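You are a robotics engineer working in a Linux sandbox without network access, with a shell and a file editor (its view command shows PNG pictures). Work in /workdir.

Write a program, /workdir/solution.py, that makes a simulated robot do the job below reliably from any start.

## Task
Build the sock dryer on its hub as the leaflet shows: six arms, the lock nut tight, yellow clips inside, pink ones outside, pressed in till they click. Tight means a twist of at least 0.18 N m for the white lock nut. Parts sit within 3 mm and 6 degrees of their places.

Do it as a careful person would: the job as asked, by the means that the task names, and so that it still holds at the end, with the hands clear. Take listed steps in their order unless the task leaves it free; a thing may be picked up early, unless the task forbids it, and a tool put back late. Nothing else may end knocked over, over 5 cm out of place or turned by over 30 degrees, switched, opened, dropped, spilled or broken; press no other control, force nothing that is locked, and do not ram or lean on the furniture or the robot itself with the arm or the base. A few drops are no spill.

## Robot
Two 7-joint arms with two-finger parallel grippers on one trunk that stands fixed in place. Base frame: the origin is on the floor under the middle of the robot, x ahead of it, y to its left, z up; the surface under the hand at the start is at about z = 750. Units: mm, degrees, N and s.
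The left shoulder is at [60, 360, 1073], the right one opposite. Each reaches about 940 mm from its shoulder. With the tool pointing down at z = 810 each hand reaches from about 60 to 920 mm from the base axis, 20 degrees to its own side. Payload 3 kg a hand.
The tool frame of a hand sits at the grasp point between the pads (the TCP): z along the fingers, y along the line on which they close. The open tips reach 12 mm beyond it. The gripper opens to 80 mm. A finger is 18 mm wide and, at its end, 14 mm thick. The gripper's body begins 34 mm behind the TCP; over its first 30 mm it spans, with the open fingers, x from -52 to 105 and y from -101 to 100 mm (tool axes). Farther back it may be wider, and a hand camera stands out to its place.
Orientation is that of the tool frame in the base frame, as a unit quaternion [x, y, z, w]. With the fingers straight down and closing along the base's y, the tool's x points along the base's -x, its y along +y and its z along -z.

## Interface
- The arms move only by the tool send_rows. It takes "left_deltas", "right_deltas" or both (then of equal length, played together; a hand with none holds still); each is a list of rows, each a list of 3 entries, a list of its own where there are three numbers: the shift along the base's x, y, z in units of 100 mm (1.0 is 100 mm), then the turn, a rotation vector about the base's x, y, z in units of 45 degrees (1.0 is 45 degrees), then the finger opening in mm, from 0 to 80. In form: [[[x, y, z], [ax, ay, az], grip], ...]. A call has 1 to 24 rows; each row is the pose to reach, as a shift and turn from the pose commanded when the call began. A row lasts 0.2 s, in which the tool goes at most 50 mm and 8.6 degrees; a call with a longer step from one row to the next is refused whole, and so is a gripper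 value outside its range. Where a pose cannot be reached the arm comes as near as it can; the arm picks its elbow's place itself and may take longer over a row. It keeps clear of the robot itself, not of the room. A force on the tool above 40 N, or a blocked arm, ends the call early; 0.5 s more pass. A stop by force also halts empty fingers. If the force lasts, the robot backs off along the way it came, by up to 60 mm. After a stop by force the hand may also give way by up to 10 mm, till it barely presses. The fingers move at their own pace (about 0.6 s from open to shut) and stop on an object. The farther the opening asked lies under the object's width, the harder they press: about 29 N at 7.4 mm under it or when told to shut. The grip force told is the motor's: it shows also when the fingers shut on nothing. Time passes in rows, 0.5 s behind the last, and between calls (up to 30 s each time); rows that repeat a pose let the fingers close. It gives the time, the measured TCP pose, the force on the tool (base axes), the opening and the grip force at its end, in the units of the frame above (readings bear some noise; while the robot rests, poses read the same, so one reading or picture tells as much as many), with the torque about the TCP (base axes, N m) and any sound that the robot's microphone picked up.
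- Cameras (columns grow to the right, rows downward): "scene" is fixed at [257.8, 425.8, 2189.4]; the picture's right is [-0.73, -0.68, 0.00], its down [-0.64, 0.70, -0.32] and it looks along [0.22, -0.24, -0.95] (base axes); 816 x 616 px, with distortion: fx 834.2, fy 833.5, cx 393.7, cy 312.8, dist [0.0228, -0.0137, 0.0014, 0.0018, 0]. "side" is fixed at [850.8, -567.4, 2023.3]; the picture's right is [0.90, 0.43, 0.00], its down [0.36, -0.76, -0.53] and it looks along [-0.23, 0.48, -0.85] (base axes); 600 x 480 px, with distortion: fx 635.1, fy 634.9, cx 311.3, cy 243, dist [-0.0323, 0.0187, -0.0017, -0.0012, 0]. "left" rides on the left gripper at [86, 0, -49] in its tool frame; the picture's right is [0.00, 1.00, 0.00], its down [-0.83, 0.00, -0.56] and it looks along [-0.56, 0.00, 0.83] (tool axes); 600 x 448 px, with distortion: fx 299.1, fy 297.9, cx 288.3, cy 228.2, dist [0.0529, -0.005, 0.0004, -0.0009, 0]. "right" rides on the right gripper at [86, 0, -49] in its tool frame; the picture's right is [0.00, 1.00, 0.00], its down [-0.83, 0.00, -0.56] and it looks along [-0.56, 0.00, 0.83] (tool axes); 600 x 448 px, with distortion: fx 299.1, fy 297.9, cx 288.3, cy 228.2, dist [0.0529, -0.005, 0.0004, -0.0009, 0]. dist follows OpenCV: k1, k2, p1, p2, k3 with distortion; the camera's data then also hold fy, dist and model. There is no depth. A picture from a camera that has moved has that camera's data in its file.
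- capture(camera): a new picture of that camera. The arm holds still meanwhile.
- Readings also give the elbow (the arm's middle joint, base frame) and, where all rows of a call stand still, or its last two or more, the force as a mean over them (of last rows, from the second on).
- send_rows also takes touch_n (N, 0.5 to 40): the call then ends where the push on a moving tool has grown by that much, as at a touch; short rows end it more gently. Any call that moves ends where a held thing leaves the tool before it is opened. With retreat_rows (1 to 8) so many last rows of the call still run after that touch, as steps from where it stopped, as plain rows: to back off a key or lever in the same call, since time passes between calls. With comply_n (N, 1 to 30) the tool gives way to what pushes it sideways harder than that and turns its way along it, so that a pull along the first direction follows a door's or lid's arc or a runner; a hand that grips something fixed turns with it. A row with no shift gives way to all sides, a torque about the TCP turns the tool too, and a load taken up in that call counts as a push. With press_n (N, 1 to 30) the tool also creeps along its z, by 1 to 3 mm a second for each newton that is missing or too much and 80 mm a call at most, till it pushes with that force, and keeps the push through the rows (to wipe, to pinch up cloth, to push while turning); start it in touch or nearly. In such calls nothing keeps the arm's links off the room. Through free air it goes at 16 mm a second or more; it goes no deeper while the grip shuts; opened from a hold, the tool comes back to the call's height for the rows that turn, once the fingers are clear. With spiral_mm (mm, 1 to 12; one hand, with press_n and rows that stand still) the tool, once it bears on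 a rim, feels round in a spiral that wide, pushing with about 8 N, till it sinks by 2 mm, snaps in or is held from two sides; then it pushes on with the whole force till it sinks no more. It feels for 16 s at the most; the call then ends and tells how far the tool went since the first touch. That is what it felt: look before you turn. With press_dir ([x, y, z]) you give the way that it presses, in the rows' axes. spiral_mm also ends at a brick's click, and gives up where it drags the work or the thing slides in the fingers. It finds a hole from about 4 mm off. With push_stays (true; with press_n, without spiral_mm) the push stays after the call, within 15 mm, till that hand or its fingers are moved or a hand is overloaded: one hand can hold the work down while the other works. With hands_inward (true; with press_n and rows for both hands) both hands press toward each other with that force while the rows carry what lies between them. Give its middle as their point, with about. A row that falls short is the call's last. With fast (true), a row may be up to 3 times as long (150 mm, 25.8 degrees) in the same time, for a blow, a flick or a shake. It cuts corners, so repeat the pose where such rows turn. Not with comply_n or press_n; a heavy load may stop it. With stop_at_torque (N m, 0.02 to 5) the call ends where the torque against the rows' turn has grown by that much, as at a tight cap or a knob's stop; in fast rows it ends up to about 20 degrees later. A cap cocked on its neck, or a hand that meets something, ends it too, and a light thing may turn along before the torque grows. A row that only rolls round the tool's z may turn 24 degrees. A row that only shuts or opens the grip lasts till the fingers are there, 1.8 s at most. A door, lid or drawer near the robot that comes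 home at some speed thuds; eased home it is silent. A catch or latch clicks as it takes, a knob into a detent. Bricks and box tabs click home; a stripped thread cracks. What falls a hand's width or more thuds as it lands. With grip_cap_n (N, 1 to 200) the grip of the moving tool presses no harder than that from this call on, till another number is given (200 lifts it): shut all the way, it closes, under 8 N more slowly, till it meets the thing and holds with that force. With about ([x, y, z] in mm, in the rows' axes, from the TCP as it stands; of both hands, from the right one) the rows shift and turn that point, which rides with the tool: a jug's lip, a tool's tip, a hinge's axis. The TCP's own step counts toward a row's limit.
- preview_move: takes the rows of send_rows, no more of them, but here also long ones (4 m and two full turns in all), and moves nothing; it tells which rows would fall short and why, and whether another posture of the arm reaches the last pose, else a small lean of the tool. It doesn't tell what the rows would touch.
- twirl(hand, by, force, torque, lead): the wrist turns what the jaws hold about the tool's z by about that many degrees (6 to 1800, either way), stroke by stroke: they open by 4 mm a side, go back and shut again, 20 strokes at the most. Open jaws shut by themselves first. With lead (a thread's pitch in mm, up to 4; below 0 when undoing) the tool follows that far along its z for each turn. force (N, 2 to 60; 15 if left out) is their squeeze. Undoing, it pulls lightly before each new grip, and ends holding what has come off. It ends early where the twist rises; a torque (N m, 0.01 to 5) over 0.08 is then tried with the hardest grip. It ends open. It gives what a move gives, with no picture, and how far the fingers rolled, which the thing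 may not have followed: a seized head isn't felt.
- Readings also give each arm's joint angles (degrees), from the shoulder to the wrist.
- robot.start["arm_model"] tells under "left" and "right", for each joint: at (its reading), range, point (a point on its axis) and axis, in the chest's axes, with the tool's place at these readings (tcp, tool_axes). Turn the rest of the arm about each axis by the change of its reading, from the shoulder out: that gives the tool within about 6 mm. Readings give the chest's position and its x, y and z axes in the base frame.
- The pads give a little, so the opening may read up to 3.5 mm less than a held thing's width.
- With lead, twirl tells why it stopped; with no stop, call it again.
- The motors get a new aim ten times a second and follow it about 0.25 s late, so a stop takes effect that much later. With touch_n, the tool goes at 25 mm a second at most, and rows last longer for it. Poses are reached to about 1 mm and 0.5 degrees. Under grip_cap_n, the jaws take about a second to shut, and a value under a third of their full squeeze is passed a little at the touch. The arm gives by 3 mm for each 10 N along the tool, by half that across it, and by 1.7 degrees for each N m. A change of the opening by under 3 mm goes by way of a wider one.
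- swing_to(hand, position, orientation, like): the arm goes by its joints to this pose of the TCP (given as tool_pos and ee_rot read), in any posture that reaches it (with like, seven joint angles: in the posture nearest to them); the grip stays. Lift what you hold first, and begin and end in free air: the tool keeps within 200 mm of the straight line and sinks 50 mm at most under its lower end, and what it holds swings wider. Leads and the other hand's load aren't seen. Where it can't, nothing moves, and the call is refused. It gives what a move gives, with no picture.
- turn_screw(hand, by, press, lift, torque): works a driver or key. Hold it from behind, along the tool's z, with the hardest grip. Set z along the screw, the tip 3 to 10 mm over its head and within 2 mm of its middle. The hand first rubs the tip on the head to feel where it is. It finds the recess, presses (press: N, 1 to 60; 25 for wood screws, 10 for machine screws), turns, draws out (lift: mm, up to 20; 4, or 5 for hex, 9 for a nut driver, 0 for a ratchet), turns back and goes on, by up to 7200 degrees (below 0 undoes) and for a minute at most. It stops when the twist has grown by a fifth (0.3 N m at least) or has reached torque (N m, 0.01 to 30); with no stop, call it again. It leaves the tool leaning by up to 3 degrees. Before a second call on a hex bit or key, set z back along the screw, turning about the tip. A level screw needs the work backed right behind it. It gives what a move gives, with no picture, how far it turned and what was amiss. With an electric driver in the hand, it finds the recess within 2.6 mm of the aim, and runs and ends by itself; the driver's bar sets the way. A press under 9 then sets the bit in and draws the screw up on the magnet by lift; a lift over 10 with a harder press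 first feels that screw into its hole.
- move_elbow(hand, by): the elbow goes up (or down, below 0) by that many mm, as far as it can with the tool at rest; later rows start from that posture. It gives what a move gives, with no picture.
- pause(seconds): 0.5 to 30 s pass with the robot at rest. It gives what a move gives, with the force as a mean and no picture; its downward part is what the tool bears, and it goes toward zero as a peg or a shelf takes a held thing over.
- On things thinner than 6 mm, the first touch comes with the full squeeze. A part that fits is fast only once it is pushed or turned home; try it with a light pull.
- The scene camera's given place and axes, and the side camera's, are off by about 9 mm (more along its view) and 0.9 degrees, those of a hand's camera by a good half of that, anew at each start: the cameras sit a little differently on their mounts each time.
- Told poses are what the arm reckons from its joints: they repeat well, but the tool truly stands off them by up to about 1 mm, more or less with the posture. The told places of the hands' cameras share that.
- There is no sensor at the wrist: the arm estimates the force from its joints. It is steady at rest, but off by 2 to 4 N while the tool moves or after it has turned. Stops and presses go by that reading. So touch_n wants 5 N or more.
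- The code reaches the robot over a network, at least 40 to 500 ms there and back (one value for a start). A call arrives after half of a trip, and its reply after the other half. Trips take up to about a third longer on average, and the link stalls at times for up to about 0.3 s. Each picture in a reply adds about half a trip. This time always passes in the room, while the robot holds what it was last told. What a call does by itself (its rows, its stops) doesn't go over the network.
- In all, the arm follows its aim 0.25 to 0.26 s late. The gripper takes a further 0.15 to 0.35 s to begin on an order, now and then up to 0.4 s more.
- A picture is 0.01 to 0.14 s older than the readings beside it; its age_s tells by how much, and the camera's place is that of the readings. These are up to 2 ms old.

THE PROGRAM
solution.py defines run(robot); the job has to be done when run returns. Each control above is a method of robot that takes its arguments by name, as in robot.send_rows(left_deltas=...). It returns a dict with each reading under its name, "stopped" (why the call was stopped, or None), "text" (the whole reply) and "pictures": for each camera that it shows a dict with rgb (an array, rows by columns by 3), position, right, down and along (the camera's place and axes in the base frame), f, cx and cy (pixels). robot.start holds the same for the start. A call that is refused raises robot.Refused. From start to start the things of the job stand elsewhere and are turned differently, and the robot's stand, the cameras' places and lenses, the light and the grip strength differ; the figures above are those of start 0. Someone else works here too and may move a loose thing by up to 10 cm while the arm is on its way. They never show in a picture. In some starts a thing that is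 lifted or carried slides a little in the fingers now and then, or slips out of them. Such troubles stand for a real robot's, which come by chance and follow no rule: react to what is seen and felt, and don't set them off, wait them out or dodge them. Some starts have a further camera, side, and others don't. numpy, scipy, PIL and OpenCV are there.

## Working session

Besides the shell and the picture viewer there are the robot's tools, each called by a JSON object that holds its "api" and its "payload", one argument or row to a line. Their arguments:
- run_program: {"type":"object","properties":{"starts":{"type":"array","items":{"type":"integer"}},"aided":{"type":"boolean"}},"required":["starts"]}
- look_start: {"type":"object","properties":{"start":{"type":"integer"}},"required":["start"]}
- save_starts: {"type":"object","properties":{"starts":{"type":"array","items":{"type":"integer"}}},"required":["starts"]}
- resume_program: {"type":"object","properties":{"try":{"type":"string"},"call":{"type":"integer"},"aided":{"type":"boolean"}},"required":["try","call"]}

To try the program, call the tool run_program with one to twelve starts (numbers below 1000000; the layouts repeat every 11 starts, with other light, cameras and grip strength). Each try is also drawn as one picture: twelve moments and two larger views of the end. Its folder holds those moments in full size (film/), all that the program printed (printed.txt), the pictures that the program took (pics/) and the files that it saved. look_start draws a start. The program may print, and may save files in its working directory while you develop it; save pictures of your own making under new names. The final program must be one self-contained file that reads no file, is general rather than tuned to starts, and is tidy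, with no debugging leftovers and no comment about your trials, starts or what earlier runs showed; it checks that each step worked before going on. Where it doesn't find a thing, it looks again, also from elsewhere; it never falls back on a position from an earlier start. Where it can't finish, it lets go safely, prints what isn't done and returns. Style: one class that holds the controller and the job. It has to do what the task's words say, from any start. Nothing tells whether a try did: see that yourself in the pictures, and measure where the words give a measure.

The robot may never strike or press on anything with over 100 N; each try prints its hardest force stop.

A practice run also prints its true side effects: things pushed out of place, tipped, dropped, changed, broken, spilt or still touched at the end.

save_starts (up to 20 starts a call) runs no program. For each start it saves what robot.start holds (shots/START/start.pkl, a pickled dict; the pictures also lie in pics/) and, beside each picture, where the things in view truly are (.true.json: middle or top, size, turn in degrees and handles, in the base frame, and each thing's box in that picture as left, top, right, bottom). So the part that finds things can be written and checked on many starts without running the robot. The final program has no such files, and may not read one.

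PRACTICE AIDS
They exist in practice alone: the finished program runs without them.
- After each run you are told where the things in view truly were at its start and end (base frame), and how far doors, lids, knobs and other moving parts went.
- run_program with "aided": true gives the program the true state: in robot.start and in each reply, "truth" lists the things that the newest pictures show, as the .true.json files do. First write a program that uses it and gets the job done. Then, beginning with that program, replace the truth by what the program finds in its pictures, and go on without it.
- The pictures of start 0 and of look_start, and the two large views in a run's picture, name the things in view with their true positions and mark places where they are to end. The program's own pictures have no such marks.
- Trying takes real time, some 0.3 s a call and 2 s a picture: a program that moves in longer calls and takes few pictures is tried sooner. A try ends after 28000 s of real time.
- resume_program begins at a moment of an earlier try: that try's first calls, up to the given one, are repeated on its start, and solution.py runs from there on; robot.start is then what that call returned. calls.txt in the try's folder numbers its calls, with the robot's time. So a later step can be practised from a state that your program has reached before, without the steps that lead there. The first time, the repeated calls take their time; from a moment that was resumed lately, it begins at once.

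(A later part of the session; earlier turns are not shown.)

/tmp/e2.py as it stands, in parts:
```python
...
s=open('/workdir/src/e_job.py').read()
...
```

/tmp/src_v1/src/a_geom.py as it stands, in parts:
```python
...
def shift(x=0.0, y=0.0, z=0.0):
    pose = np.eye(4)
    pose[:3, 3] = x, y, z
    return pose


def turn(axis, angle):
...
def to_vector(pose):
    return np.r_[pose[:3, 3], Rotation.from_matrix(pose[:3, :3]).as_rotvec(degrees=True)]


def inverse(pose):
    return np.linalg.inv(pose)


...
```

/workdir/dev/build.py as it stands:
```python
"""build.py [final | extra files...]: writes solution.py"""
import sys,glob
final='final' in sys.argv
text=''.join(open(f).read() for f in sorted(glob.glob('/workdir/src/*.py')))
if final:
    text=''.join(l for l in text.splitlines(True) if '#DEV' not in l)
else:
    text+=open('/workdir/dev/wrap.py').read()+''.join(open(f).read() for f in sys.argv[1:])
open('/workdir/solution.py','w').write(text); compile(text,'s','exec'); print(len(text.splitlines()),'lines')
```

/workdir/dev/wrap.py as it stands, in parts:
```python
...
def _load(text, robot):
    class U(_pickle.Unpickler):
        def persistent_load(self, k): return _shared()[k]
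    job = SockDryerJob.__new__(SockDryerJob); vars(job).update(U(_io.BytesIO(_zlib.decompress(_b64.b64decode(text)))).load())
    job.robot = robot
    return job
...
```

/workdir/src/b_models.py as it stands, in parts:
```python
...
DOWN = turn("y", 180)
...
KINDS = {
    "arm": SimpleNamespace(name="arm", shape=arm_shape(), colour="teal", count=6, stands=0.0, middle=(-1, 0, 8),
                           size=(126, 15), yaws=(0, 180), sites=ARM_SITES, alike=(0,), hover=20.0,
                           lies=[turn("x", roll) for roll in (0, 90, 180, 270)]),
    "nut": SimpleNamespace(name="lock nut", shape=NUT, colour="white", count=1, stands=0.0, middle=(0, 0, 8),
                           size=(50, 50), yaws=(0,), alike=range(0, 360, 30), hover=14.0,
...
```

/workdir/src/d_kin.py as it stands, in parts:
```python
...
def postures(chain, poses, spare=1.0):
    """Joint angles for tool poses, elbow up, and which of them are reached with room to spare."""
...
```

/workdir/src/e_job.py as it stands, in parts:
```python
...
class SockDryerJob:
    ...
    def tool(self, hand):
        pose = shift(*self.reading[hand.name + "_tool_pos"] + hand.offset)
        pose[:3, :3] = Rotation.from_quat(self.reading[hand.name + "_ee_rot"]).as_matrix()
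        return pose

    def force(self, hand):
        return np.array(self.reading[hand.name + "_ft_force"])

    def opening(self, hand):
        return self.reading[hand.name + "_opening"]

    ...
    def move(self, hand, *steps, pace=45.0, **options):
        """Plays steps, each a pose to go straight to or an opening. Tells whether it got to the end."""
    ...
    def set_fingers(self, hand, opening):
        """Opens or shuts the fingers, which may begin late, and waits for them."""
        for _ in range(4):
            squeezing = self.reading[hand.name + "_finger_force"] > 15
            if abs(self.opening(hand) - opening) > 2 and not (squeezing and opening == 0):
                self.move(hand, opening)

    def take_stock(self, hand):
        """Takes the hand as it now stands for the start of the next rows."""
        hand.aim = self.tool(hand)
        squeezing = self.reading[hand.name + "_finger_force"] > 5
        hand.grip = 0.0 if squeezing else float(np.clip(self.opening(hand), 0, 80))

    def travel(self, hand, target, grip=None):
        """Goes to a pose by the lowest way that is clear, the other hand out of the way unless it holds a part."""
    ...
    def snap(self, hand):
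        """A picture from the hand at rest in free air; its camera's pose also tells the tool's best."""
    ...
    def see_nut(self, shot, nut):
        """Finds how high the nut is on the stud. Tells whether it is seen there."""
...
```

```bash
cd /workdir && sed -n '/twirl/,/PICK yellow/p' runs/013_start27/log.txt | cut -c1-230 | head -120
```

```text
    [114] twirl:  | fingers rolled: 720.0 | strokes: 5
[114 292s]   twirl [ 619.75 -100.84  871.07] 54.0 [ 2.2 -6.8 -2. ] [ 38.4  27.9 -14.1 112.3  10.4  41.1  50.1] 
[115 292s]   nut [ 0.31  0.51 25.87  0.73  0.29  0.  ] score 0.63
    [116] send_rows: stopped in row 16 (right hand): the force on the tool changed by as much as was asked | right hand out of reach, approached as far as the arm can: row 16 (row 16: joint 7 at its end (1 is at the shoulder); sho
    [117] twirl:  | fingers rolled: 720.0 | strokes: 6
[117 361s]   twirl [ 619.75 -101.44  865.17] 53.8 [-2.4  3.6  1.9] [ 37.8  28.4 -13.4 112.5  10.8  40.2 -26.9] 
[118 361s]   nut [ 0.42  0.36 20.27 -0.07 -0.59 -0.  ] score 0.72
    [120] twirl:  | fingers rolled: 720.0 | strokes: 5
[120 411s]   twirl [ 619.55 -101.64  860.97] 54.7 [ 2.6 -2.7 -1.1] [ 36.4  28.7 -12.  112.5   9.6  39.6  49.6] 
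[121 411s]   nut [ 0.18 -0.41 16.19 -0.62 -0.29 -0.  ] score 0.68
    [122] send_rows: stopped in row 16 (right hand): the force on the tool changed by as much as was asked | right hand out of reach, approached as far as the arm can: row 16 (row 16: joint 7 at its end (1 is at the shoulder); sho
    [123] twirl: the twist at the wrist rose to the torque asked for | fingers rolled: 190.0 | strokes: 4
[123 453s]   twirl [ 620.25 -101.94  859.97] 54.2 [-2.2  2.3  0.6] [ 65.3  37.5 -42.9 110.9  35.6  45.3 -30. ] 
[124 453s]   nut [ 0.12 -0.08 15.25  0.05 -0.08  0.  ] score 0.7
[127 457s]   hub [-0.37 -0.45  0.35] score 0.87 view 0.22
[127 457s]   yaw 1.23
[127 457s]   seen arm [-0.22  1.64 -0.    1.83] score 0.79 view 0.83 col 0.94
[127 457s]   seen arm [-0.51  1.35 -0.    1.38] score 0.76 view 0.84 col 0.93
[127 457s]   seen arm [-0.68  1.25 -0.    1.28] score 0.81 view 0.84 col 0.9
[127 457s]   seen arm [ 0.08  1.01 -0.    1.21] score 0.71 view 0.89 col 0.91
[127 457s]   seen arm [ 0.1   1.25 -0.    1.6 ] score 0.7 view 0.86 col 0.93
[127 457s]   seen arm [ 0.14  0.81 -0.    0.94] score 0.74 view 0.84 col 0.91
[127 457s] STRAIGHTEN [692. -57.]
[129 465s]   grip 13.2 35.8 [ 1.   1.  -0.6] [-0.73  0.71  0.72 -0.03  0.11  0.  ]
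[133 470s]   hub [-0.54  0.42  0.11] score 0.82 view 0.28
[133 470s]   yaw -0.07
[133 470s]   seen arm [-0.21  1.67 -0.    1.83] score 0.78 view 0.83 col 0.94
[133 470s]   seen arm [-0.55  1.24 -0.    1.28] score 0.77 view 0.83 col 0.94
[133 470s]   seen arm [-0.71  1.18 -0.    1.31] score 0.8 view 0.84 col 0.9
[133 470s]   seen arm [-0.11  0.95 -0.    1.23] score 0.7 view 0.89 col 0.91
[133 470s]   seen arm [-0.12  1.3  -0.    1.61] score 0.7 view 0.88 col 0.93
[133 470s]   seen arm [-0.04  0.8  -0.    1.01] score 0.75 view 0.84 col 0.9
[133 470s] STRAIGHTEN [692. -58.]
[135 477s]   grip 13.2 35.9 [ 1.1 -0.4 -1. ] [ 0.45 -0.11 -0.68 -0.03  0.11 -0.13]
[139 481s]   hub [-0.31 -0.17 -0.33] score 0.79 view 0.28
[139 481s]   yaw -0.88
[139 481s]   seen arm [-0.45  1.23 -0.    1.64] score 0.76 view 0.86 col 0.94
[139 481s]   seen arm [-0.74  1.19 -0.    1.26] score 0.77 view 0.83 col 0.95
[139 481s]   seen arm [-0.94  1.19 -0.    1.23] score 0.82 view 0.84 col 0.9
[139 481s]   seen arm [-0.14  0.97 -0.    1.24] score 0.7 view 0.86 col 0.91
[139 481s]   seen arm [-0.08  1.24 -0.    1.6 ] score 0.7 view 0.86 col 0.93
[139 481s]   seen arm [ 0.01  0.63 -0.    1.  ] score 0.72 view 0.85 col 0.92
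[139 481s] STRAIGHTEN [693. -60.]
[141 489s]   grip 13.2 36.2 [ 1.4  0.6 -1. ] [ 0.68  0.21 -0.28  0.    0.    0.03]
[145 494s]   hub [-0.55 -0.04 -0.61] score 0.75 view 0.28
[145 494s]   yaw -1.01
[145 494s]   seen arm [-0.24  0.32 -0.    0.56] score 0.77 view 0.83 col 0.93
[145 494s]   seen arm [-0.66  1.32 -0.    1.43] score 0.77 view 0.83 col 0.95
[145 494s]   seen arm [-0.79  1.26 -0.    1.28] score 0.81 view 0.84 col 0.89
[145 494s]   seen arm [-0.03  1.03 -0.    1.34] score 0.7 view 0.86 col 0.92
[145 494s]   seen arm [-0.05  1.32 -0.    1.65] score 0.71 view 0.86 col 0.94
[145 494s]   seen arm [ 0.04  0.8  -0.    1.01] score 0.72 view 0.84 col 0.9
[145 494s] STRAIGHTEN [ 619. -187.]
[147 500s]   grip 13.2 35.8 [-0.6 -1.1  0.7] [-0.4  -0.16 -0.28 -0.33 -0.32  0.02]
[151 505s]   hub [-0.18 -0.09 -1.17] score 0.8 view 0.23
[151 505s]   yaw -0.89
[151 505s]   seen arm [-0.48 -0.   -0.    0.58] score 0.72 view 0.84 col 0.9
[151 505s]   seen arm [-0.7   1.13 -0.    1.38] score 0.79 view 0.83 col 0.96
[151 505s]   seen arm [-0.71  1.21 -0.    1.24] score 0.72 view 0.83 col 0.91
[151 505s]   seen arm [-0.07  1.11 -0.    1.24] score 0.8 view 0.84 col 0.88
[151 505s]   seen arm [ 0.1  -0.62 -0.   -0.23] score 0.7 view 0.86 col 0.93
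[151 505s]   seen arm [ 0.11  0.66 -0.    0.95] score 0.72 view 0.86 col 0.93
[151 505s] STRAIGHTEN [620. -17.]
[153 512s]   grip 13.2 36.1 [-0.1  1.4  0.6] [-0.2   0.48 -0.47  0.16 -0.   -0.02]
[157 517s]   hub [-0.29 -0.22 -0.6 ] score 0.7 view 0.27
[157 517s]   yaw -1.01
[157 517s]   seen arm [-0.42  0.18 -0.    0.64] score 0.72 view 0.83 col 0.92
[157 517s]   seen arm [-0.8   0.42 -0.    0.69] score 0.81 view 0.86 col 0.97
[157 517s]   seen arm [-0.83  1.52 -0.    1.4 ] score 0.69 view 0.83 col 0.89
[157 517s]   seen arm [ 0.02  1.33 -0.    1.35] score 0.82 view 0.86 col 0.88
[157 517s]   seen arm [ 0.19 -0.45 -0.   -0.11] score 0.91 view 0.9 col 0.97
[157 517s]   seen arm [-0.01  0.73 -0.    1.07] score 0.69 view 0.85 col 0.91
[157 517s] STRAIGHTEN [547. -59.]
[159 525s]   grip 13.2 35.7 [-0.2 -0.5  0.5] [ 0.39 -0.04 -0.37 -0.3   0.2  -0.31]
[163 530s]   hub [-0.15  0.08 -1.26] score 0.71 view 0.28
[163 530s]   yaw -0.91
[163 530s]   seen arm [-0.27  0.04 -0.    0.58] score 0.71 view 0.84 col 0.92
[163 530s]   seen arm [-0.77  0.11 -0.    0.52] score 0.77 view 0.83 col 0.93
[163 530s]   seen arm [-0.61 -0.3  -0.   -0.12] score 0.82 view 0.86 col 0.94
[163 530s]   seen arm [ 0.04  1.18 -0.    1.24] score 0.8 view 0.84 col 0.89
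[163 530s]   seen arm [ 0.25 -0.49 -0.   -0.21] score 0.67 view 0.86 col 0.91
[163 530s]   seen arm [ 0.28  0.76 -0.    0.9 ] score 0.93 view 0.89 col 0.99
[163 530s] STRAIGHTEN [ 546. -143.]
[165 540s]   grip 13.2 36.0 [-1.7  1.   0.3] [-0.7  -0.91 -0.38 -0.08 -0.14 -0.14]
[169 545s]   hub [-0.03  0.36 -1.43] score 0.73 view 0.28
[169 545s]   yaw -1.1
[169 545s]   seen arm [-0.23  0.53 -0.    0.77] score 0.86 view 0.84 col 0.97
[169 545s]   seen arm [-0.52  0.61 -0.    0.58] score 0.73 view 0.83 col 0.92
[169 545s]   seen arm [-0.53  0.03 -0.    0.02] score 0.69 view 0.85 col 0.9
[169 545s]   seen arm [ 0.15  0.2  -0.    0.51] score 0.92 view 0.89 col 0.98
[169 545s]   seen arm [ 0.11 -0.5  -0.    0.06] score 0.73 view 0.85 col 0.92
[169 545s]   seen arm [0.17 0.9  0.   1.11] score 0.72 view 0.84 col 0.92
[169 545s] PICK yellow clip right [ 515. -279.  766.    0.   -0.    3.] site (0, 0, 38) [0. 1. 0.] lean 24 twist 0 cost 34
```

```bash
cd /workdir && for d in runs/004_start3 runs/005_start3; do echo == $d; ls $d; cat $d/log.txt $d/printed.txt 2>/dev/null | cut -c1-200 | tail -50; done
```

```text
== runs/004_start3
arm0.pkl
arm1.pkl
arm2.pkl
arm3.pkl
arm4.pkl
arm5.pkl
arm6.pkl
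calls.txt
clip0.pkl
clip1.pkl
clip2.pkl
clip3.pkl
clip4.pkl
clip5.pkl
clip6.pkl
clip7.pkl
film
film.png
hand0.pkl
hand1.pkl
held0.pkl
held1.pkl
heldc0.pkl
heldc1.pkl
heldc2.pkl
hub0.pkl
hub1.pkl
hub2.pkl
hub3.pkl
hub4.pkl
hub5.pkl
hub6.pkl
hub7.pkl
leaf0.pkl
leaf1.pkl
nut0.pkl
nut1.pkl
pics
printed.txt
solution.py
hub0 [ 631. -108.  936.] t 5.7 [630.6, -107.9, 935.8] [0.001, 1.0, 0.001, 0.001] F [0.1, 0.7, 1.3] T [-0.04, -0.12, 0.07] o 80.1 0.1 q [13.0, 22.1, 11.6, 109.9, -5.7, 48.4, 27.6]
hub1 [ 689. -108.  897.] t 7.9 [688.9, -107.9, 897.1] [-0.001, 0.957, -0.002, -0.292] F [1.2, 1.9, 0.5] T [-0.03, -0.05, 0.22] o 80.1 0.1 q [13.3, 64.0, 12.1, 42.3, 1.0, 106.2, 21.7]
hub2 [660. -84. 906.] t 10.6 [659.7, -84.6, 906.1] [-0.493, 0.853, -0.086, -0.15] F [3.8, -0.9, -1.6] T [0.05, 0.26, -0.05] o 80.1 0.0 q [15.4, 41.2, 16.3, 81.7, -21.1, 77.1, -22.5]
hub3 [ 648. -111.  919.] t 13.2 [648.3, -111.9, 919.7] [0.867, -0.499, 0.0, -0.001] F [6.6, -1.5, -1.2] T [0.11, 0.53, 0.03] o 80.1 0.0 q [-5.2, 29.2, 31.0, 106.1, -19.2, 49.9, -85.1]
hub4 [ 604. -132.  935.] t 16.7 [604.5, -132.4, 935.0] [-0.258, 0.958, 0.034, 0.125] F [1.3, -0.6, -0.6] T [0.14, 0.06, 0.16] o 80.1 0.0 q [3.5, 13.4, 18.7, 129.0, -5.1, 23.6, -4.5]
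hub5 [ 653. -121.  910.] t 20.2 [653.6, -120.4, 909.8] [0.498, 0.863, 0.044, -0.074] F [-5.0, 1.3, 1.6] T [-0.04, -0.68, 0.1] o 80.1 0.1 q [14.6, 27.6, 6.0, 104.9, 9.2, 49.7, 73.8]
hub6 [ 629. -137.  903.] t 22.8 [629.4, -137.5, 903.6] [0.845, 0.49, 0.187, -0.107] F [-7.3, 4.8, 2.3] T [-0.32, -0.69, -0.32] o 80.1 0.1 q [14.5, 19.3, 7.1, 124.9, 39.8, 20.7, 105.0]
hub7 [ 655. -106.  928.] t 24.7 [641.6, -121.5, 915.3] [0.942, 0.315, 0.104, -0.06] F [-8.1, 2.8, 2.2] T [-0.18, -0.85, 0.01] o 80.1 0.1 q [88.6, 65.6, -81.5, 113.0, 83.7, 68.7, 119.0]
 t 31.4 [799.8, -189.3, 1010.4] [0.003, 0.982, -0.003, 0.191] F [0.3, -0.3, -0.1] T [0.07, 0.07, 0.08] o 80.1 0.0 q [63.2, 56.8, -70.0, 86.9, 59.9, 53.7, -14.9]
 t 32.7 [799.7, -69.3, 1009.4] [0.004, 0.981, -0.003, 0.193] F [-0.7, -2.4, 0.4] T [0.29, -0.13, 0.13] o 80.1 0.2 q [65.2, 62.1, -69.0, 75.0, 57.2, 57.2, -0.9]
nut0 [ 784. -316.  856.] t 39.4 [783.3, -317.9, 855.2] [-0.707, 0.708, -0.001, 0.002] F [5.5, -1.7, -1.7] T [0.12, 0.43, 0.05] o 80.1 0.1 q [37.6, 58.5, -48.3, 80.2, 46.3, 61.9, -108.8]
nut1 [ 784. -261.  831.] t 41.5 [784.2, -260.4, 831.4] [-0.674, 0.679, -0.205, -0.206] F [6.3, -0.4, -1.0] T [0.0, 0.31, -0.33] o 80.1 0.1 q [50.0, 75.7, -59.9, 68.2, 27.5, 67.6, -85.1]
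clip0 [ 448. -294.  966.] t 46.7 [448.1, -293.9, 965.8] [-0.001, 1.0, 0.001, -0.001] F [-0.9, 1.5, 0.5] T [-0.06, -0.2, 0.05] o 80.1 0.0 q [117.1, 53.2, -107.8, 149.8, 56.1, 66.9, -31.7]
clip1 [ 551. -294.  861.] t 48.8 [551.8, -293.4, 861.5] [0.001, 0.957, 0.002, -0.291] F [1.3, 2.2, 0.6] T [-0.09, -0.12, 0.11] o 80.1 0.1 q [62.6, 54.8, -66.0, 107.2, 43.4, 91.4, -24.7]
 t 53.7 [509.5, -369.0, 839.9] [0.684, -0.683, -0.181, -0.182] F [4.3, -1.8, -1.6] T [0.12, 0.3, 0.31] o 80.1 0.1 q [44.2, 22.2, -52.3, 138.7, 63.9, 54.5, -148.4]
 t 55.2 [509.6, -369.7, 840.0] [-0.652, 0.654, 0.271, 0.271] F [4.6, -2.8, -2.5] T [0.3, 0.32, 0.33] o 80.1 0.1 q [33.2, 26.8, -48.5, 134.6, 69.9, 71.5, -156.2]
 t 60.9 [509.4, -339.1, 805.7] [-0.07, 0.998, 0.0, 0.001] F [0.4, 0.3, -0.1] T [-0.06, 0.0, 0.05] o 34.1 0.0 q [67.1, 32.6, -56.1, 141.7, 57.4, 32.0, -45.4]
 t 62.6 [509.3, -339.0, 805.8] [-0.07, 0.998, 0.0, 0.001] F [0.7, 0.6, -0.1] T [-0.06, 0.03, 0.03] o 11.9 21.1 q [67.1, 32.6, -56.1, 141.7, 57.4, 32.0, -45.4]
 t 64.9 [509.3, -339.0, 859.9] [-0.07, 0.998, 0.0, 0.001] F [-0.4, -0.6, 0.2] T [0.1, -0.13, -0.05] o 11.9 21.2 q [79.0, 25.8, -70.7, 144.2, 45.1, 35.5, -37.1]
arm0 [645. 332. 819.] t 68.9 [644.9, 332.4, 819.3] [-0.041, 0.955, -0.014, -0.294] F [0.7, -1.3, -0.5] T [0.27, -0.01, -0.05] o 80.1 0.0 q [9.0, 46.7, -9.7, 85.0, 10.1, 83.2, 0.8]
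arm1 [598. 371. 819.] t 72.4 [598.0, 371.7, 819.1] [0.706, -0.644, 0.215, 0.198] F [2.1, -3.9, -2.5] T [0.28, -0.03, 0.1] o 80.1 0.0 q [3.5, 27.2, -12.4, 123.1, 57.3, 49.2, 41.4]
arm2 [603. 318. 850.] t 74.4 [603.3, 318.9, 849.5] [0.738, -0.675, 0.001, 0.001] F [0.1, 0.3, -1.1] T [0.03, -0.08, 0.15] o 80.1 0.1 q [32.2, 22.7, -26.8, 127.9, 18.9, 33.0, 86.3]
 t 82.2 [620.2, 330.6, 765.1] [-0.044, 0.999, 0.0, -0.001] F [-0.1, -1.4, -0.9] T [0.17, -0.03, 0.08] o 13.4 20.8 q [11.6, 33.9, -7.6, 122.5, 10.5, 24.2, 0.8]
 t 84.5 [619.6, 330.1, 900.2] [-0.044, 0.999, 0.0, -0.001] F [0.5, -2.5, -0.8] T [0.33, -0.02, 0.14] o 13.4 20.9 q [14.3, 16.5, -11.2, 124.8, 5.0, 39.3, 4.7]
held0 [ 5.000e+02 -1.000e+00  1.088e+03] t 91.9 [500.5, -1.4, 1088.5] [-0.624, 0.625, 0.332, 0.332] F [6.6, -5.4, -4.3] T [0.31, 0.34, 0.51] o 11.9 21.3 q [138.3, 13.0, -112.6, 130.9, 82.5, 59.1, -113
held1 [ 500.   -9. 1039.] t 93.5 [500.5, -8.8, 1039.1] [-0.541, 0.543, 0.455, 0.453] F [2.8, -2.4, -3.8] T [0.36, 0.1, 0.44] o 11.9 20.6 q [137.9, -10.1, -113.5, 135.4, 96.5, 59.8, -140.9]
hand0 [ 500. -131. 1143.] t 95.4 [500.0, -131.1, 1142.2] [-0.623, 0.625, 0.332, 0.333] F [3.4, -3.3, -1.8] T [0.27, 0.11, 0.28] o 11.9 20.7 q [131.8, 28.0, -129.2, 134.5, 78.4, 85.1, -115.8]
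heldc0 [ 500.   -9. 1093.] t 110.5 [501.1, -4.1, 1091.3] [0.624, 0.625, -0.332, 0.331] F [-1.7, 12.4, -6.2] T [-0.14, 0.08, -0.18] o 13.6 20.3 q [58.1, -5.1, -27.0, 131.1, 72.3, 45.9, -110.0]
heldc1 [ 500.   51. 1073.] t 112.1 [498.8, 46.8, 1074.8] [0.624, 0.625, -0.331, 0.332] F [0.4, -1.1, -0.6] T [0.12, 0.17, -0.3] o 13.6 20.9 q [54.7, -8.3, -29.2, 136.0, 70.6, 48.4, -114.2]
== runs/005_start3
arm0_0.pkl
arm0_1.pkl
arm0_2.pkl
arm0_3.pkl
arm0_4.pkl
arm1_0.pkl
arm1_1.pkl
arm1_2.pkl
arm1_3.pkl
arm1_4.pkl
arm2_0.pkl
arm2_1.pkl
arm2_2.pkl
arm2_3.pkl
arm2_4.pkl
calls.txt
clip0_0.pkl
clip0_1.pkl
clip0_2.pkl
clip0_3.pkl
clip1_0.pkl
clip1_1.pkl
clip1_2.pkl
clip1_3.pkl
film
film.png
hub0.pkl
hub1.pkl
hub2.pkl
hub3.pkl
hub4.pkl
hub5.pkl
nut0.pkl
nut1.pkl
pics
printed.txt
solution.py
over [ 613.53251573 -133.97583302  840.        ] t 73.8 [613.7, -133.6, 862.4] [-0.26, 0.966, -0.001, 0.001] F [-0.4, 0.0, 1.2] T [0.15, -0.18, 0.05] o 13.4 20.6 q [46.5, 48.7, -6.5, 76.3, 5.9, 55.3, 
    >> None ['stops so far: 1, the hardest at 40 N'] ['stops so far']
in t 75.7 [614.3, -134.0, 842.5] [-0.26, 0.966, -0.001, 0.0] F [-1.4, 2.7, 6.1] T [-0.11, -0.06, 0.14] o 13.4 20.7 q [46.3, 50.6, -6.3, 75.9, 6.1, 53.7, 68.8]
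STOP stopped in row 2 (left hand): the force on the tool passed its limit at 40 N (the readings are from after the stop); the commanded pose is now the measured one
grasp t 95.5 [509.4, -339.2, 806.0] [-0.069, 0.998, -0.001, 0.001] F [-0.9, -1.0, 0.0] T [0.05, -0.27, 0.07] o 11.9 20.3 q [3.5, 16.0, -0.7, 146.4, 0.4, 17.4, -5.5]
over [ 597.55386608 -141.7         840.        ] t 99.3 [597.2, -142.0, 899.1] [-0.258, 0.966, -0.001, 0.002] F [2.8, -1.1, -0.5] T [0.18, 0.12, 0.04] o 11.9 21.4 q [13.9, 18.9, 8.3, 121.0, -4.5, 40.0
    >> None ['stops so far: 2, the hardest at 40 N'] ['stops so far']
z892 t 100.8 [597.2, -142.2, 892.2] [-0.258, 0.966, -0.002, 0.003] F [1.0, -1.3, 0.6] T [0.07, 0.04, 0.08] o 11.9 20.7 q [14.0, 19.7, 8.2, 121.0, -4.7, 39.2, -4.5]
    >> None ['stops so far: 2, the hardest at 40 N'] ['stops so far']
z890 t 101.6 [597.1, -142.2, 890.1] [-0.258, 0.966, -0.001, 0.002] F [1.7, -1.2, 0.5] T [0.15, 0.05, 0.18] o 11.9 21.2 q [14.0, 20.0, 8.2, 121.1, -4.8, 39.0, -4.5]
    >> None ['stops so far: 2, the hardest at 40 N'] ['stops so far']
z888 t 102.4 [597.2, -142.3, 888.2] [-0.258, 0.966, -0.002, 0.002] F [0.9, -0.4, 0.3] T [0.12, -0.06, 0.17] o 11.9 21.3 q [14.0, 20.2, 8.1, 121.1, -4.8, 38.7, -4.5]
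    >> None ['stops so far: 2, the hardest at 40 N'] ['stops so far']
z886 t 103.2 [597.2, -142.3, 886.2] [-0.258, 0.966, -0.002, 0.002] F [2.0, -0.1, 0.7] T [0.06, 0.14, 0.07] o 11.9 20.4 q [14.1, 20.4, 8.1, 121.1, -4.9, 38.5, -4.4]
    >> None ['heard: snap', 'stops so far: 2, the hardest at 40 N'] ['heard', 'stops so far']
z884 t 103.9 [597.4, -142.4, 884.2] [-0.258, 0.966, -0.002, 0.002] F [1.4, -0.5, 1.6] T [-0.02, 0.14, 0.16] o 11.9 20.8 q [14.1, 20.6, 8.1, 121.1, -4.9, 38.3, -4.4]
    >> None ['stops so far: 2, the hardest at 40 N'] ['stops so far']
z882 t 104.7 [597.4, -142.4, 884.2] [-0.258, 0.966, -0.001, 0.002] F [0.7, -0.9, 5.5] T [0.05, 0.17, 0.11] o 11.9 21.2 q [14.1, 20.7, 8.1, 121.1, -4.9, 38.4, -4.4]
    >> None ['stops so far: 2, the hardest at 40 N'] ['stops so far']
z880 t 105.8 [597.9, -142.3, 884.2] [-0.257, 0.966, 0.001, 0.0] F [-1.4, -3.1, 13.2] T [-0.26, 0.22, 0.09] o 11.9 21.2 q [13.9, 20.8, 8.2, 120.8, -4.5, 38.5, -4.7]
    >> None ['stops so far: 2, the hardest at 40 N'] ['stops so far']
z878 t 107.2 [599.0, -141.6, 883.2] [-0.26, 0.965, -0.001, 0.001] F [-5.5, -5.4, 23.6] T [-0.06, 0.08, 0.05] o 11.9 21.2 q [14.0, 21.1, 8.2, 120.5, -4.8, 38.6, -4.8]
    >> None ['stops so far: 2, the hardest at 40 N'] ['stops so far']
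z876 t 108.6 [599.1, -141.1, 881.3] [-0.26, 0.965, -0.002, 0.002] F [-4.2, -7.4, 34.4] T [-0.04, 0.13, 0.21] o 11.9 20.9 q [14.1, 21.4, 8.1, 120.5, -5.1, 38.2, -4.5]
relax t 109.5 [599.0, -141.2, 881.3] [-0.26, 0.966, 0.0, 0.004] F [4.0, -3.6, 23.6] T [0.11, 0.06, 0.1] o 11.9 21.3 q [14.0, 21.2, 8.2, 120.9, -4.9, 37.7, -4.7]
pull t 110.2 [596.8, -141.0, 881.6] [-0.258, 0.966, 0.002, 0.003] F [7.7, -1.5, 13.4] T [0.31, -0.27, 0.03] o 11.9 20.9 q [13.8, 20.9, 8.4, 121.2, -4.4, 37.8, -4.7]
grasp t 120.8 [507.5, -293.1, 806.2] [0.024, 1.0, -0.002, -0.001] F [-1.9, 1.7, -0.1] T [-0.19, -0.27, 0.06] o 11.9 21.1 q [6.6, 16.3, 1.6, 145.7, -2.0, 18.2, 12.8]
over [ 552.83753238 -169.24903811  840.        ] t 124.8 [552.7, -168.8, 899.5] [-0.259, 0.966, -0.003, 0.0] F [2.1, -1.0, -0.3] T [0.05, 0.09, 0.02] o 11.9 21.3 q [12.3, 11.9, 8.8, 131.6, -3.5, 36.7,
    >> None ['stops so far: 2, the hardest at 40 N'] ['stops so far']
z892 t 126.2 [552.8, -168.7, 893.4] [-0.259, 0.966, -0.003, 0.0] F [2.2, -1.2, 2.8] T [0.16, 0.25, 0.19] o 11.9 20.5 q [12.4, 12.7, 8.7, 131.6, -3.8, 35.9, -6.0]
    >> None ['stops so far: 2, the hardest at 40 N'] ['stops so far']
z890 t 127.2 [552.9, -169.0, 893.4] [-0.259, 0.966, 0.002, 0.0] F [2.2, 0.0, 7.8] T [0.13, 0.19, 0.23] o 11.9 21.2 q [12.1, 12.7, 8.9, 131.7, -3.0, 35.7, -6.7]
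    >> None ['stops so far: 2, the hardest at 40 N'] ['stops so far']
z888 t 128.3 [554.1, -168.5, 893.0] [-0.259, 0.966, 0.002, 0.002] F [-0.1, -0.1, 19.4] T [0.16, 0.31, 0.07] o 11.9 20.8 q [12.1, 12.9, 8.9, 131.5, -3.0, 35.5, -6.8]
    >> None ['stops so far: 2, the hardest at 40 N'] ['stops so far']
z886 t 129.7 [554.3, -168.2, 890.3] [-0.259, 0.966, 0.001, 0.003] F [0.1, 1.5, 26.9] T [0.07, 0.12, 0.19] o 11.9 20.7 q [12.2, 13.2, 8.8, 131.6, -3.4, 34.9, -6.5]
STOP stopped in row 4 (right hand): the force on the tool passed its limit at 40 N (the readings are from after the stop); the commanded pose is now the measured one
    >> stopped in row 4 (right hand): the force on the tool passed its limit at 40 N (the readings are from after the stop); the commanded pose is now the measured one ['stops so far: 3, the hardest a
z884 t 131.2 [554.8, -168.5, 889.7] [-0.259, 0.966, 0.0, 0.004] F [1.6, -1.7, 4.2] T [0.07, 0.22, 0.04] o 11.9 21.0 q [12.2, 13.3, 8.8, 131.7, -3.5, 34.8, -6.3]
    >> None ['stops so far: 3, the hardest at 40 N'] ['stops so far']
z882 t 132.6 [554.4, -168.4, 889.6] [-0.259, 0.966, -0.001, 0.008] F [2.1, -2.5, 15.8] T [0.06, 0.03, 0.09] o 11.9 21.4 q [12.3, 13.2, 8.7, 132.0, -3.7, 34.1, -6.1]
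STOP stopped in row 5 (right hand): the force on the tool passed its limit at 40 N (the readings are from after the stop); the commanded pose is now the measured one
    >> stopped in row 5 (right hand): the force on the tool passed its limit at 40 N (the readings are from after the stop); the commanded pose is now the measured one ['stops so far: 4, the hardest a
z880 t 134.1 [552.6, -168.4, 883.7] [-0.259, 0.966, 0.001, 0.006] F [2.2, 1.4, 0.7] T [-0.13, 0.15, 0.09] o 11.9 21.0 q [12.3, 13.7, 8.7, 132.3, -3.8, 33.5, -6.0]
    >> None ['stops so far: 4, the hardest at 40 N'] ['stops so far']
z878 t 135.2 [553.5, -168.3, 883.6] [-0.259, 0.966, 0.0, 0.007] F [0.1, -0.9, 11.7] T [-0.12, 0.18, 0.02] o 11.9 21.1 q [12.3, 13.9, 8.7, 132.1, -3.8, 33.5, -6.1]
    >> None ['stops so far: 4, the hardest at 40 N'] ['stops so far']
z876 t 136.6 [554.4, -168.6, 878.4] [-0.259, 0.966, 0.002, 0.011] F [0.9, 1.1, 16.8] T [0.18, 0.16, 0.12] o 11.9 21.0 q [12.2, 14.5, 8.6, 132.3, -3.9, 32.1, -6.1]
relax t 137.5 [552.4, -170.0, 878.2] [-0.259, 0.966, 0.0, 0.006] F [5.1, 0.9, 3.3] T [0.15, 0.09, 0.09] o 11.9 21.4 q [12.3, 14.3, 8.6, 132.5, -4.1, 32.9, -6.0]
pull t 138.4 [551.1, -169.6, 885.5] [-0.259, 0.966, 0.003, 0.002] F [1.5, -0.7, -0.9] T [0.2, 0.1, 0.07] o 11.9 21.1 q [12.0, 13.4, 8.9, 132.3, -3.1, 34.3, -6.7]
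```

```bash
cd /workdir && grep -h "twirl:" runs/013_*/log.txt | cut -c1-170 | sort | uniq -c | sort -rn | awk '{$2=""; print}' | sort | uniq -c | sort -rn | head -40; grep -h "out of reach" runs/013_*/log.txt | cut -c1-330 | head -40
```

```text
     21 1  twirl: | fingers rolled: 720.0 | strokes: 5
     11 1  twirl: | fingers rolled: 720.0 | strokes: 6
      2 2  twirl: | fingers rolled: 720.0 | strokes: 5
      2 1  twirl: the twist at the wrist rose to the torque asked for | fingers rolled: 190.0 | strokes: 4
      1 1  twirl: | fingers rolled: 700.0 | strokes: 5
      1 1  twirl: | fingers rolled: 541.0 | strokes: 5
      1 1  twirl: the twist at the wrist rose to the torque asked for | fingers rolled: 612.0 | strokes: 5
      1 1  twirl: the twist at the wrist rose to the torque asked for | fingers rolled: 47.0 | strokes: 2
      1 1  twirl: the twist at the wrist rose to the torque asked for | fingers rolled: 38.0 | strokes: 2
      1 1  twirl: the twist at the wrist rose to the torque asked for | fingers rolled: 32.0 | strokes: 2
      1 1  twirl: the twist at the wrist rose to the torque asked for | fingers rolled: 317.0 | strokes: 4
      1 1  twirl: the twist at the wrist rose to the torque asked for | fingers rolled: 303.0 | strokes: 6
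      1 1  twirl: the twist at the wrist rose to the torque asked for | fingers rolled: 288.0 | strokes: 4
      1 1  twirl: the twist at the wrist rose to the torque asked for | fingers rolled: 27.0 | strokes: 2
      1 1  twirl: the twist at the wrist rose to the torque asked for | fingers rolled: 252.0 | strokes: 5
      1 1  twirl: the twist at the wrist rose to the torque asked for | fingers rolled: 188.0 | strokes: 4
    [150] send_rows:  | right hand out of reach, approached as far as the arm can: row 14 (row 14: joint 7 at its end (1 is at the shoulder); short by 0.0 mm and 5.0 degrees)
    [133] send_rows:  | right hand out of reach, approached as far as the arm can: row 7 (row 7: joint 7 at its end (1 is at the shoulder); short by 1.0 mm and 8.0 degrees)
    [157] send_rows: stopped in row 15 (right hand): the force on the tool changed by as much as was asked | right hand out of reach, approached as far as the arm can: row 15 (row 15: joint 7 at its end (1 is at the shoulder); short by 0.0 mm and 7.0 degrees)
    [163] send_rows:  | right hand out of reach, approached as far as the arm can: row 15 (row 15: joint 7 at its end (1 is at the shoulder); short by 0.0 mm and 7.0 degrees)
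    [105] send_rows:  | right hand out of reach, approached as far as the arm can: row 14 (row 14: joint 7 at its end (1 is at the shoulder); short by 0.0 mm and 9.0 degrees)
    [110] send_rows: stopped in row 9 (right hand): the force on the tool changed by as much as was asked | right hand out of reach, approached as far as the arm can: row 9 (row 9: joint 7 at its end (1 is at the shoulder); short by 0.0 mm and 4.0 degrees)
    [116] send_rows: stopped in row 16 (right hand): the force on the tool changed by as much as was asked | right hand out of reach, approached as far as the arm can: row 16 (row 16: joint 7 at its end (1 is at the shoulder); short by 2.0 mm and 8.0 degrees)
    [122] send_rows: stopped in row 16 (right hand): the force on the tool changed by as much as was asked | right hand out of reach, approached as far as the arm can: row 16 (row 16: joint 7 at its end (1 is at the shoulder); short by 0.0 mm and 7.0 degrees)
    [121] send_rows:  | right hand out of reach, approached as far as the arm can: row 9 (row 9: joint 7 at its end (1 is at the shoulder); short by 0.0 mm and 6.0 degrees)
    [127] send_rows:  | right hand out of reach, approached as far as the arm can: row 9 (row 9: joint 7 at its end (1 is at the shoulder); short by 0.0 mm and 6.0 degrees)
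    [138] send_rows:  | right hand out of reach, approached as far as the arm can: row 9 (row 9: joint 7 at its end (1 is at the shoulder); short by 0.0 mm and 6.0 degrees)
    [144] send_rows: stopped in row 9 (right hand): the force on the tool changed by as much as was asked | right hand out of reach, approached as far as the arm can: row 9 (row 9: joint 7 at its end (1 is at the shoulder); short by 0.0 mm and 7.0 degrees)
    [147] send_rows: stopped in row 4 (right hand): the force on the tool changed by as much as was asked | right hand out of reach, approached as far as the arm can: row 4 (row 4: joint 7 at its end (1 is at the shoulder); short by 2.0 mm and 5.0 degrees)
```

```bash
cd /workdir && for s in 27 19 11; do tail -2 runs/013_start$s/calls.txt | cut -c1-150; tail -1 runs/013_start$s/states.txt | cut -c1-20; done
cat > dev/x_twist.py <<'EOF'

def _run(robot):
    job = _load(_STATE, robot); job.reading = robot.start
    for h in job.hands: job.take_stock(h); h.parked = True
    nut = next(s.part for s in job.seats if s.kind is KINDS['nut'])
    best = None
    for hand in job.hands:
        poses = [job.hub @ shift(z=15.3 + 21) @ turn('z', a) @ DOWN for a in range(0, 360, 60)]
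        j, ok = postures(hand.chain, poses)
        for k in np.flatnonzero(ok):
            c = abs(j[k, 6] + 30)
            if best is None or c < best[0]: best = c, hand, poses[k]
    _, hand, pose = best; n = hand.name
    job.travel(hand, shift(z=70) @ pose, 54); job.snap(hand); job.move(hand, pose, pose, pace=10, touch_n=8)
    job.move(hand, pose, pose); job.log('open', job.reading[n + '_wrist_torque']); job.see_nut(job.snap(hand), nut)
    for sense, steps in ((1, (1, 2, 3, 4, 5, 6, 8)), (-1, (1, 2, 3, 4, 5, 6, 8, 10, 12, 15, 18))):
        job.move(hand, pose, pose); job.set_fingers(hand, 0); job.move(hand, pose, pose, pose)
        job.log('shut', job.reading[n + '_wrist_torque'], job.opening(hand), job.reading[n + '_finger_force'])
        for d in steps:
            job.move(hand, *[pose @ turn('z', sense * d)] * 4)
            job.log('turn', sense * d, to_vector(inverse(pose) @ job.tool(hand))[5], job.reading[n + '_wrist_torque'], job.force(hand), job.opening(hand), job.heard[-10:])
        job.set_fingers(hand, 54); job.move(hand, hand.aim, hand.aim, hand.aim); job.log('open', job.reading[n + '_wrist_torque'])
        job.move(hand, pose, pose); job.log('back', job.reading[n + '_wrist_torque']); job.see_nut(job.snap(hand), nut)
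    job.move(hand, shift(z=70) @ hand.aim, pace=18)
EOF
echo "_STATE = \"$(tail -1 runs/013_start27/states.txt | cut -d' ' -f2)\"" > dev/x_state.py; python3 dev/build.py dev/x_state.py dev/x_twist.py
```

```text
310 833.9 s send_rows
311 834.6 s send_rows
307 eJzlvQk8Fd8bP05I
306 936.0 s capture
307 941.7 s send_rows
304 eJzlfQdY1Fq39oAU
321 851.3 s send_rows
322 852.0 s send_rows
318 eJztfQdYE1vXbqTb
2036 lines
```

{"api": "resume_program", "payload": {
  "try": "013_start27",
  "call": 311,
  "aided": true
}}

```text
start 27: the program ran to its end; ended at 887 s after 38 calls; force stops 0; side effects: none; picture: runs/014_start27/film.png
truly, at the start (base frame, mm): teal dryer arm middle [552.0, 142.0, 758.0], turned -78.0 degrees; teal dryer arm middle [586.0, 303.0, 758.0], turned -8.0 degrees; teal dryer arm middle [547.0, 252.0, 758.0], turned 5.0 degrees; teal dryer arm middle [472.0, 150.0, 758.0], turned -107.0 degrees; teal dryer arm middle [747.0, 119.0, 758.0], turned 150.0 degrees; teal dryer arm middle [779.0, 239.0, 758.0], turned 94.0 degrees; yellow swivel clip middle [469.0, -286.0, 788.0], turned -5.0 degrees; yellow swivel clip middle [477.0, -331.0, 788.0], turned 6.0 degrees; yellow swivel clip middle [485.0, -375.0, 788.0], turned 17.0 degrees; yellow swivel clip middle [515.0, -278.0, 788.0], turned -2.0 degrees; yellow swivel clip middle [522.0, -323.0, 788.0], turned 9.0 degrees; yellow swivel clip middle [530.0, -367.0, 788.0], turned 20.0 degrees; pink swivel clip middle [608.0, -315.0, 788.0], turned 7.0 degrees; pink swivel clip middle [625.0, -356.0, 788.0], turned 18.0 degrees; pink swivel clip middle [642.0, -398.0, 788.0], turned 29.0 degrees; pink swivel clip middle [650.0, -297.0, 788.0], turned 10.0 degrees
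truly, at the end (base frame, mm): teal dryer arm middle [622.0, -185.0, 836.0], turned -89.0 degrees; teal dryer arm middle [695.0, -141.0, 836.0], turned -28.0 degrees; teal dryer arm middle [692.0, -57.0, 836.0], turned 31.0 degrees; teal dryer arm middle [548.0, -144.0, 836.0], turned -149.0 degrees; teal dryer arm middle [547.0, -60.0, 836.0], turned 151.0 degrees; teal dryer arm middle [618.0, -17.0, 836.0], turned 91.0 degrees; yellow swivel clip middle [695.0, -141.0, 867.0], turned -29.0 degrees; yellow swivel clip middle [693.0, -56.0, 867.0], turned 31.0 degrees; yellow swivel clip middle [622.0, -186.0, 867.0], turned 91.0 degrees; yellow swivel clip middle [546.0, -60.0, 867.0], turned -29.0 degrees; yellow swivel clip middle [547.0, -145.0, 867.0], turned 32.0 degrees; yellow swivel clip middle [618.0, -16.0, 867.0], turned 91.0 degrees; pink swivel clip middle [500.0, -35.0, 867.0], turned -30.0 degrees; pink swivel clip middle [503.0, -172.0, 867.0], turned 31.0 degrees; pink swivel clip middle [741.0, -166.0, 867.0], turned 151.0 degrees; pink swivel clip middle [737.0, -29.0, 867.0], turned 31.0 degrees
wall 90 cpu 2
```

```bash
cd /workdir && cat runs/014_start27/log.txt | cut -c1-200; ls runs/014_start27/pics | tail
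```

```text
[4 844s] open [0.23, 0.47, -0.1]
[5 844s]   nut [ 0.32 -0.04 15.66 -0.75  0.24  0.  ] score 0.78
[8 848s] shut [0.09, 0.29, -0.16] 35.3 35.5
[9 850s] turn 1 0.89 [0.07, 0.27, -0.08] [ 1.8 -0.5  0.6] 35.3 snap
[10 851s] turn 2 1.3 [0.12, 0.26, 0.15] [ 2.8 -1.5  1. ] 35.3 snap
[11 852s] turn 3 2.19 [0.14, 0.15, 0.21] [ 2.3 -1.4  0.3] 35.3 snap
[12 854s] turn 4 3.4 [-0.1, 0.26, 0.16] [2.4 0.4 1.1] 35.3 snap
[13 855s] turn 5 4.29 [-0.06, 0.25, 0.14] [1.7 1.3 2.4] 35.3 snap
[14 857s] turn 6 5.19 [-0.23, 0.04, 0.24] [1.3 0.4 2.5] 35.3 snap
[15 858s] turn 8 7.38 [-0.02, 0.16, 0.24] [2.5 0.  1.9] 35.3 snap
[17 860s] open [0.0, 0.16, -0.11]
[18 862s] back [0.05, 0.22, -0.29]
[19 862s]   nut [ 0.29 -0.06 15.61 -0.75  0.24 -0.  ] score 0.77
[22 866s] shut [0.18, 0.31, -0.27] 35.0 35.5
[23 867s] turn -1 -1.14 [0.15, 0.37, -0.2] [ 3.4 -1.2  0.8] 35.0 snap
[24 869s] turn -2 -2.11 [0.26, 0.35, -0.22] [ 2.8 -1.6 -1.5] 35.0 snap
[25 870s] turn -3 -2.76 [0.15, 0.19, -0.36] [ 2.1 -1.3  0. ] 35.0 snap
[26 871s] turn -4 -3.57 [0.15, 0.06, -0.46] [ 1.1 -1.1  1.1] 35.0 snap
[27 873s] turn -5 -4.62 [0.18, -0.04, -0.44] [ 1.4 -1.6  2.2] 35.0 snap
[28 874s] turn -6 -5.76 [0.27, 0.27, -0.4] [ 4.1 -2.8  3. ] 34.8 snap
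[29 876s] turn -8 -7.94 [0.27, 0.07, -0.31] [ 1.8 -3.7  2.8] 34.8 snap
[30 877s] turn -10 -9.57 [0.22, 0.1, -0.28] [ 2.4 -2.5  1.8] 34.8 snap
[31 878s] turn -12 -11.68 [0.14, 0.2, -0.24] [ 2.7 -2.6  4.3] 34.8 snap
[32 880s] turn -15 -14.46 [0.11, -0.04, -0.59] [ 0.3 -1.9  4.7] 34.6 snap
[33 881s] turn -18 -17.64 [0.4, 0.11, -0.47] [ 1.8 -2.6  2.4] 34.6 snap
[35 884s] open [0.23, 0.26, -0.22]
[36 885s] back [0.18, 0.18, -0.06]
[37 885s]   nut [ 0.25 -0.04 15.6  -0.74  0.14  0.  ] score 0.79
wall 90 cpu 2
355_left.json
355_left.png
358_left.json
358_left.png
372_left.json
372_left.png
391_left.json
391_left.png
```

```bash
cd /workdir && python3 -c "
import cv2,numpy as np
ims=[cv2.imread('runs/014_start27/pics/%s_left.png'%n) for n in (358,372,391)]
ims=[cv2.resize(i[250:448,170:410],None,fx=2.2,fy=2.2,interpolation=cv2.INTER_CUBIC) for i in ims]
cv2.imwrite('v/a.png',np.hstack(ims))"
```

```text
(no output)
```

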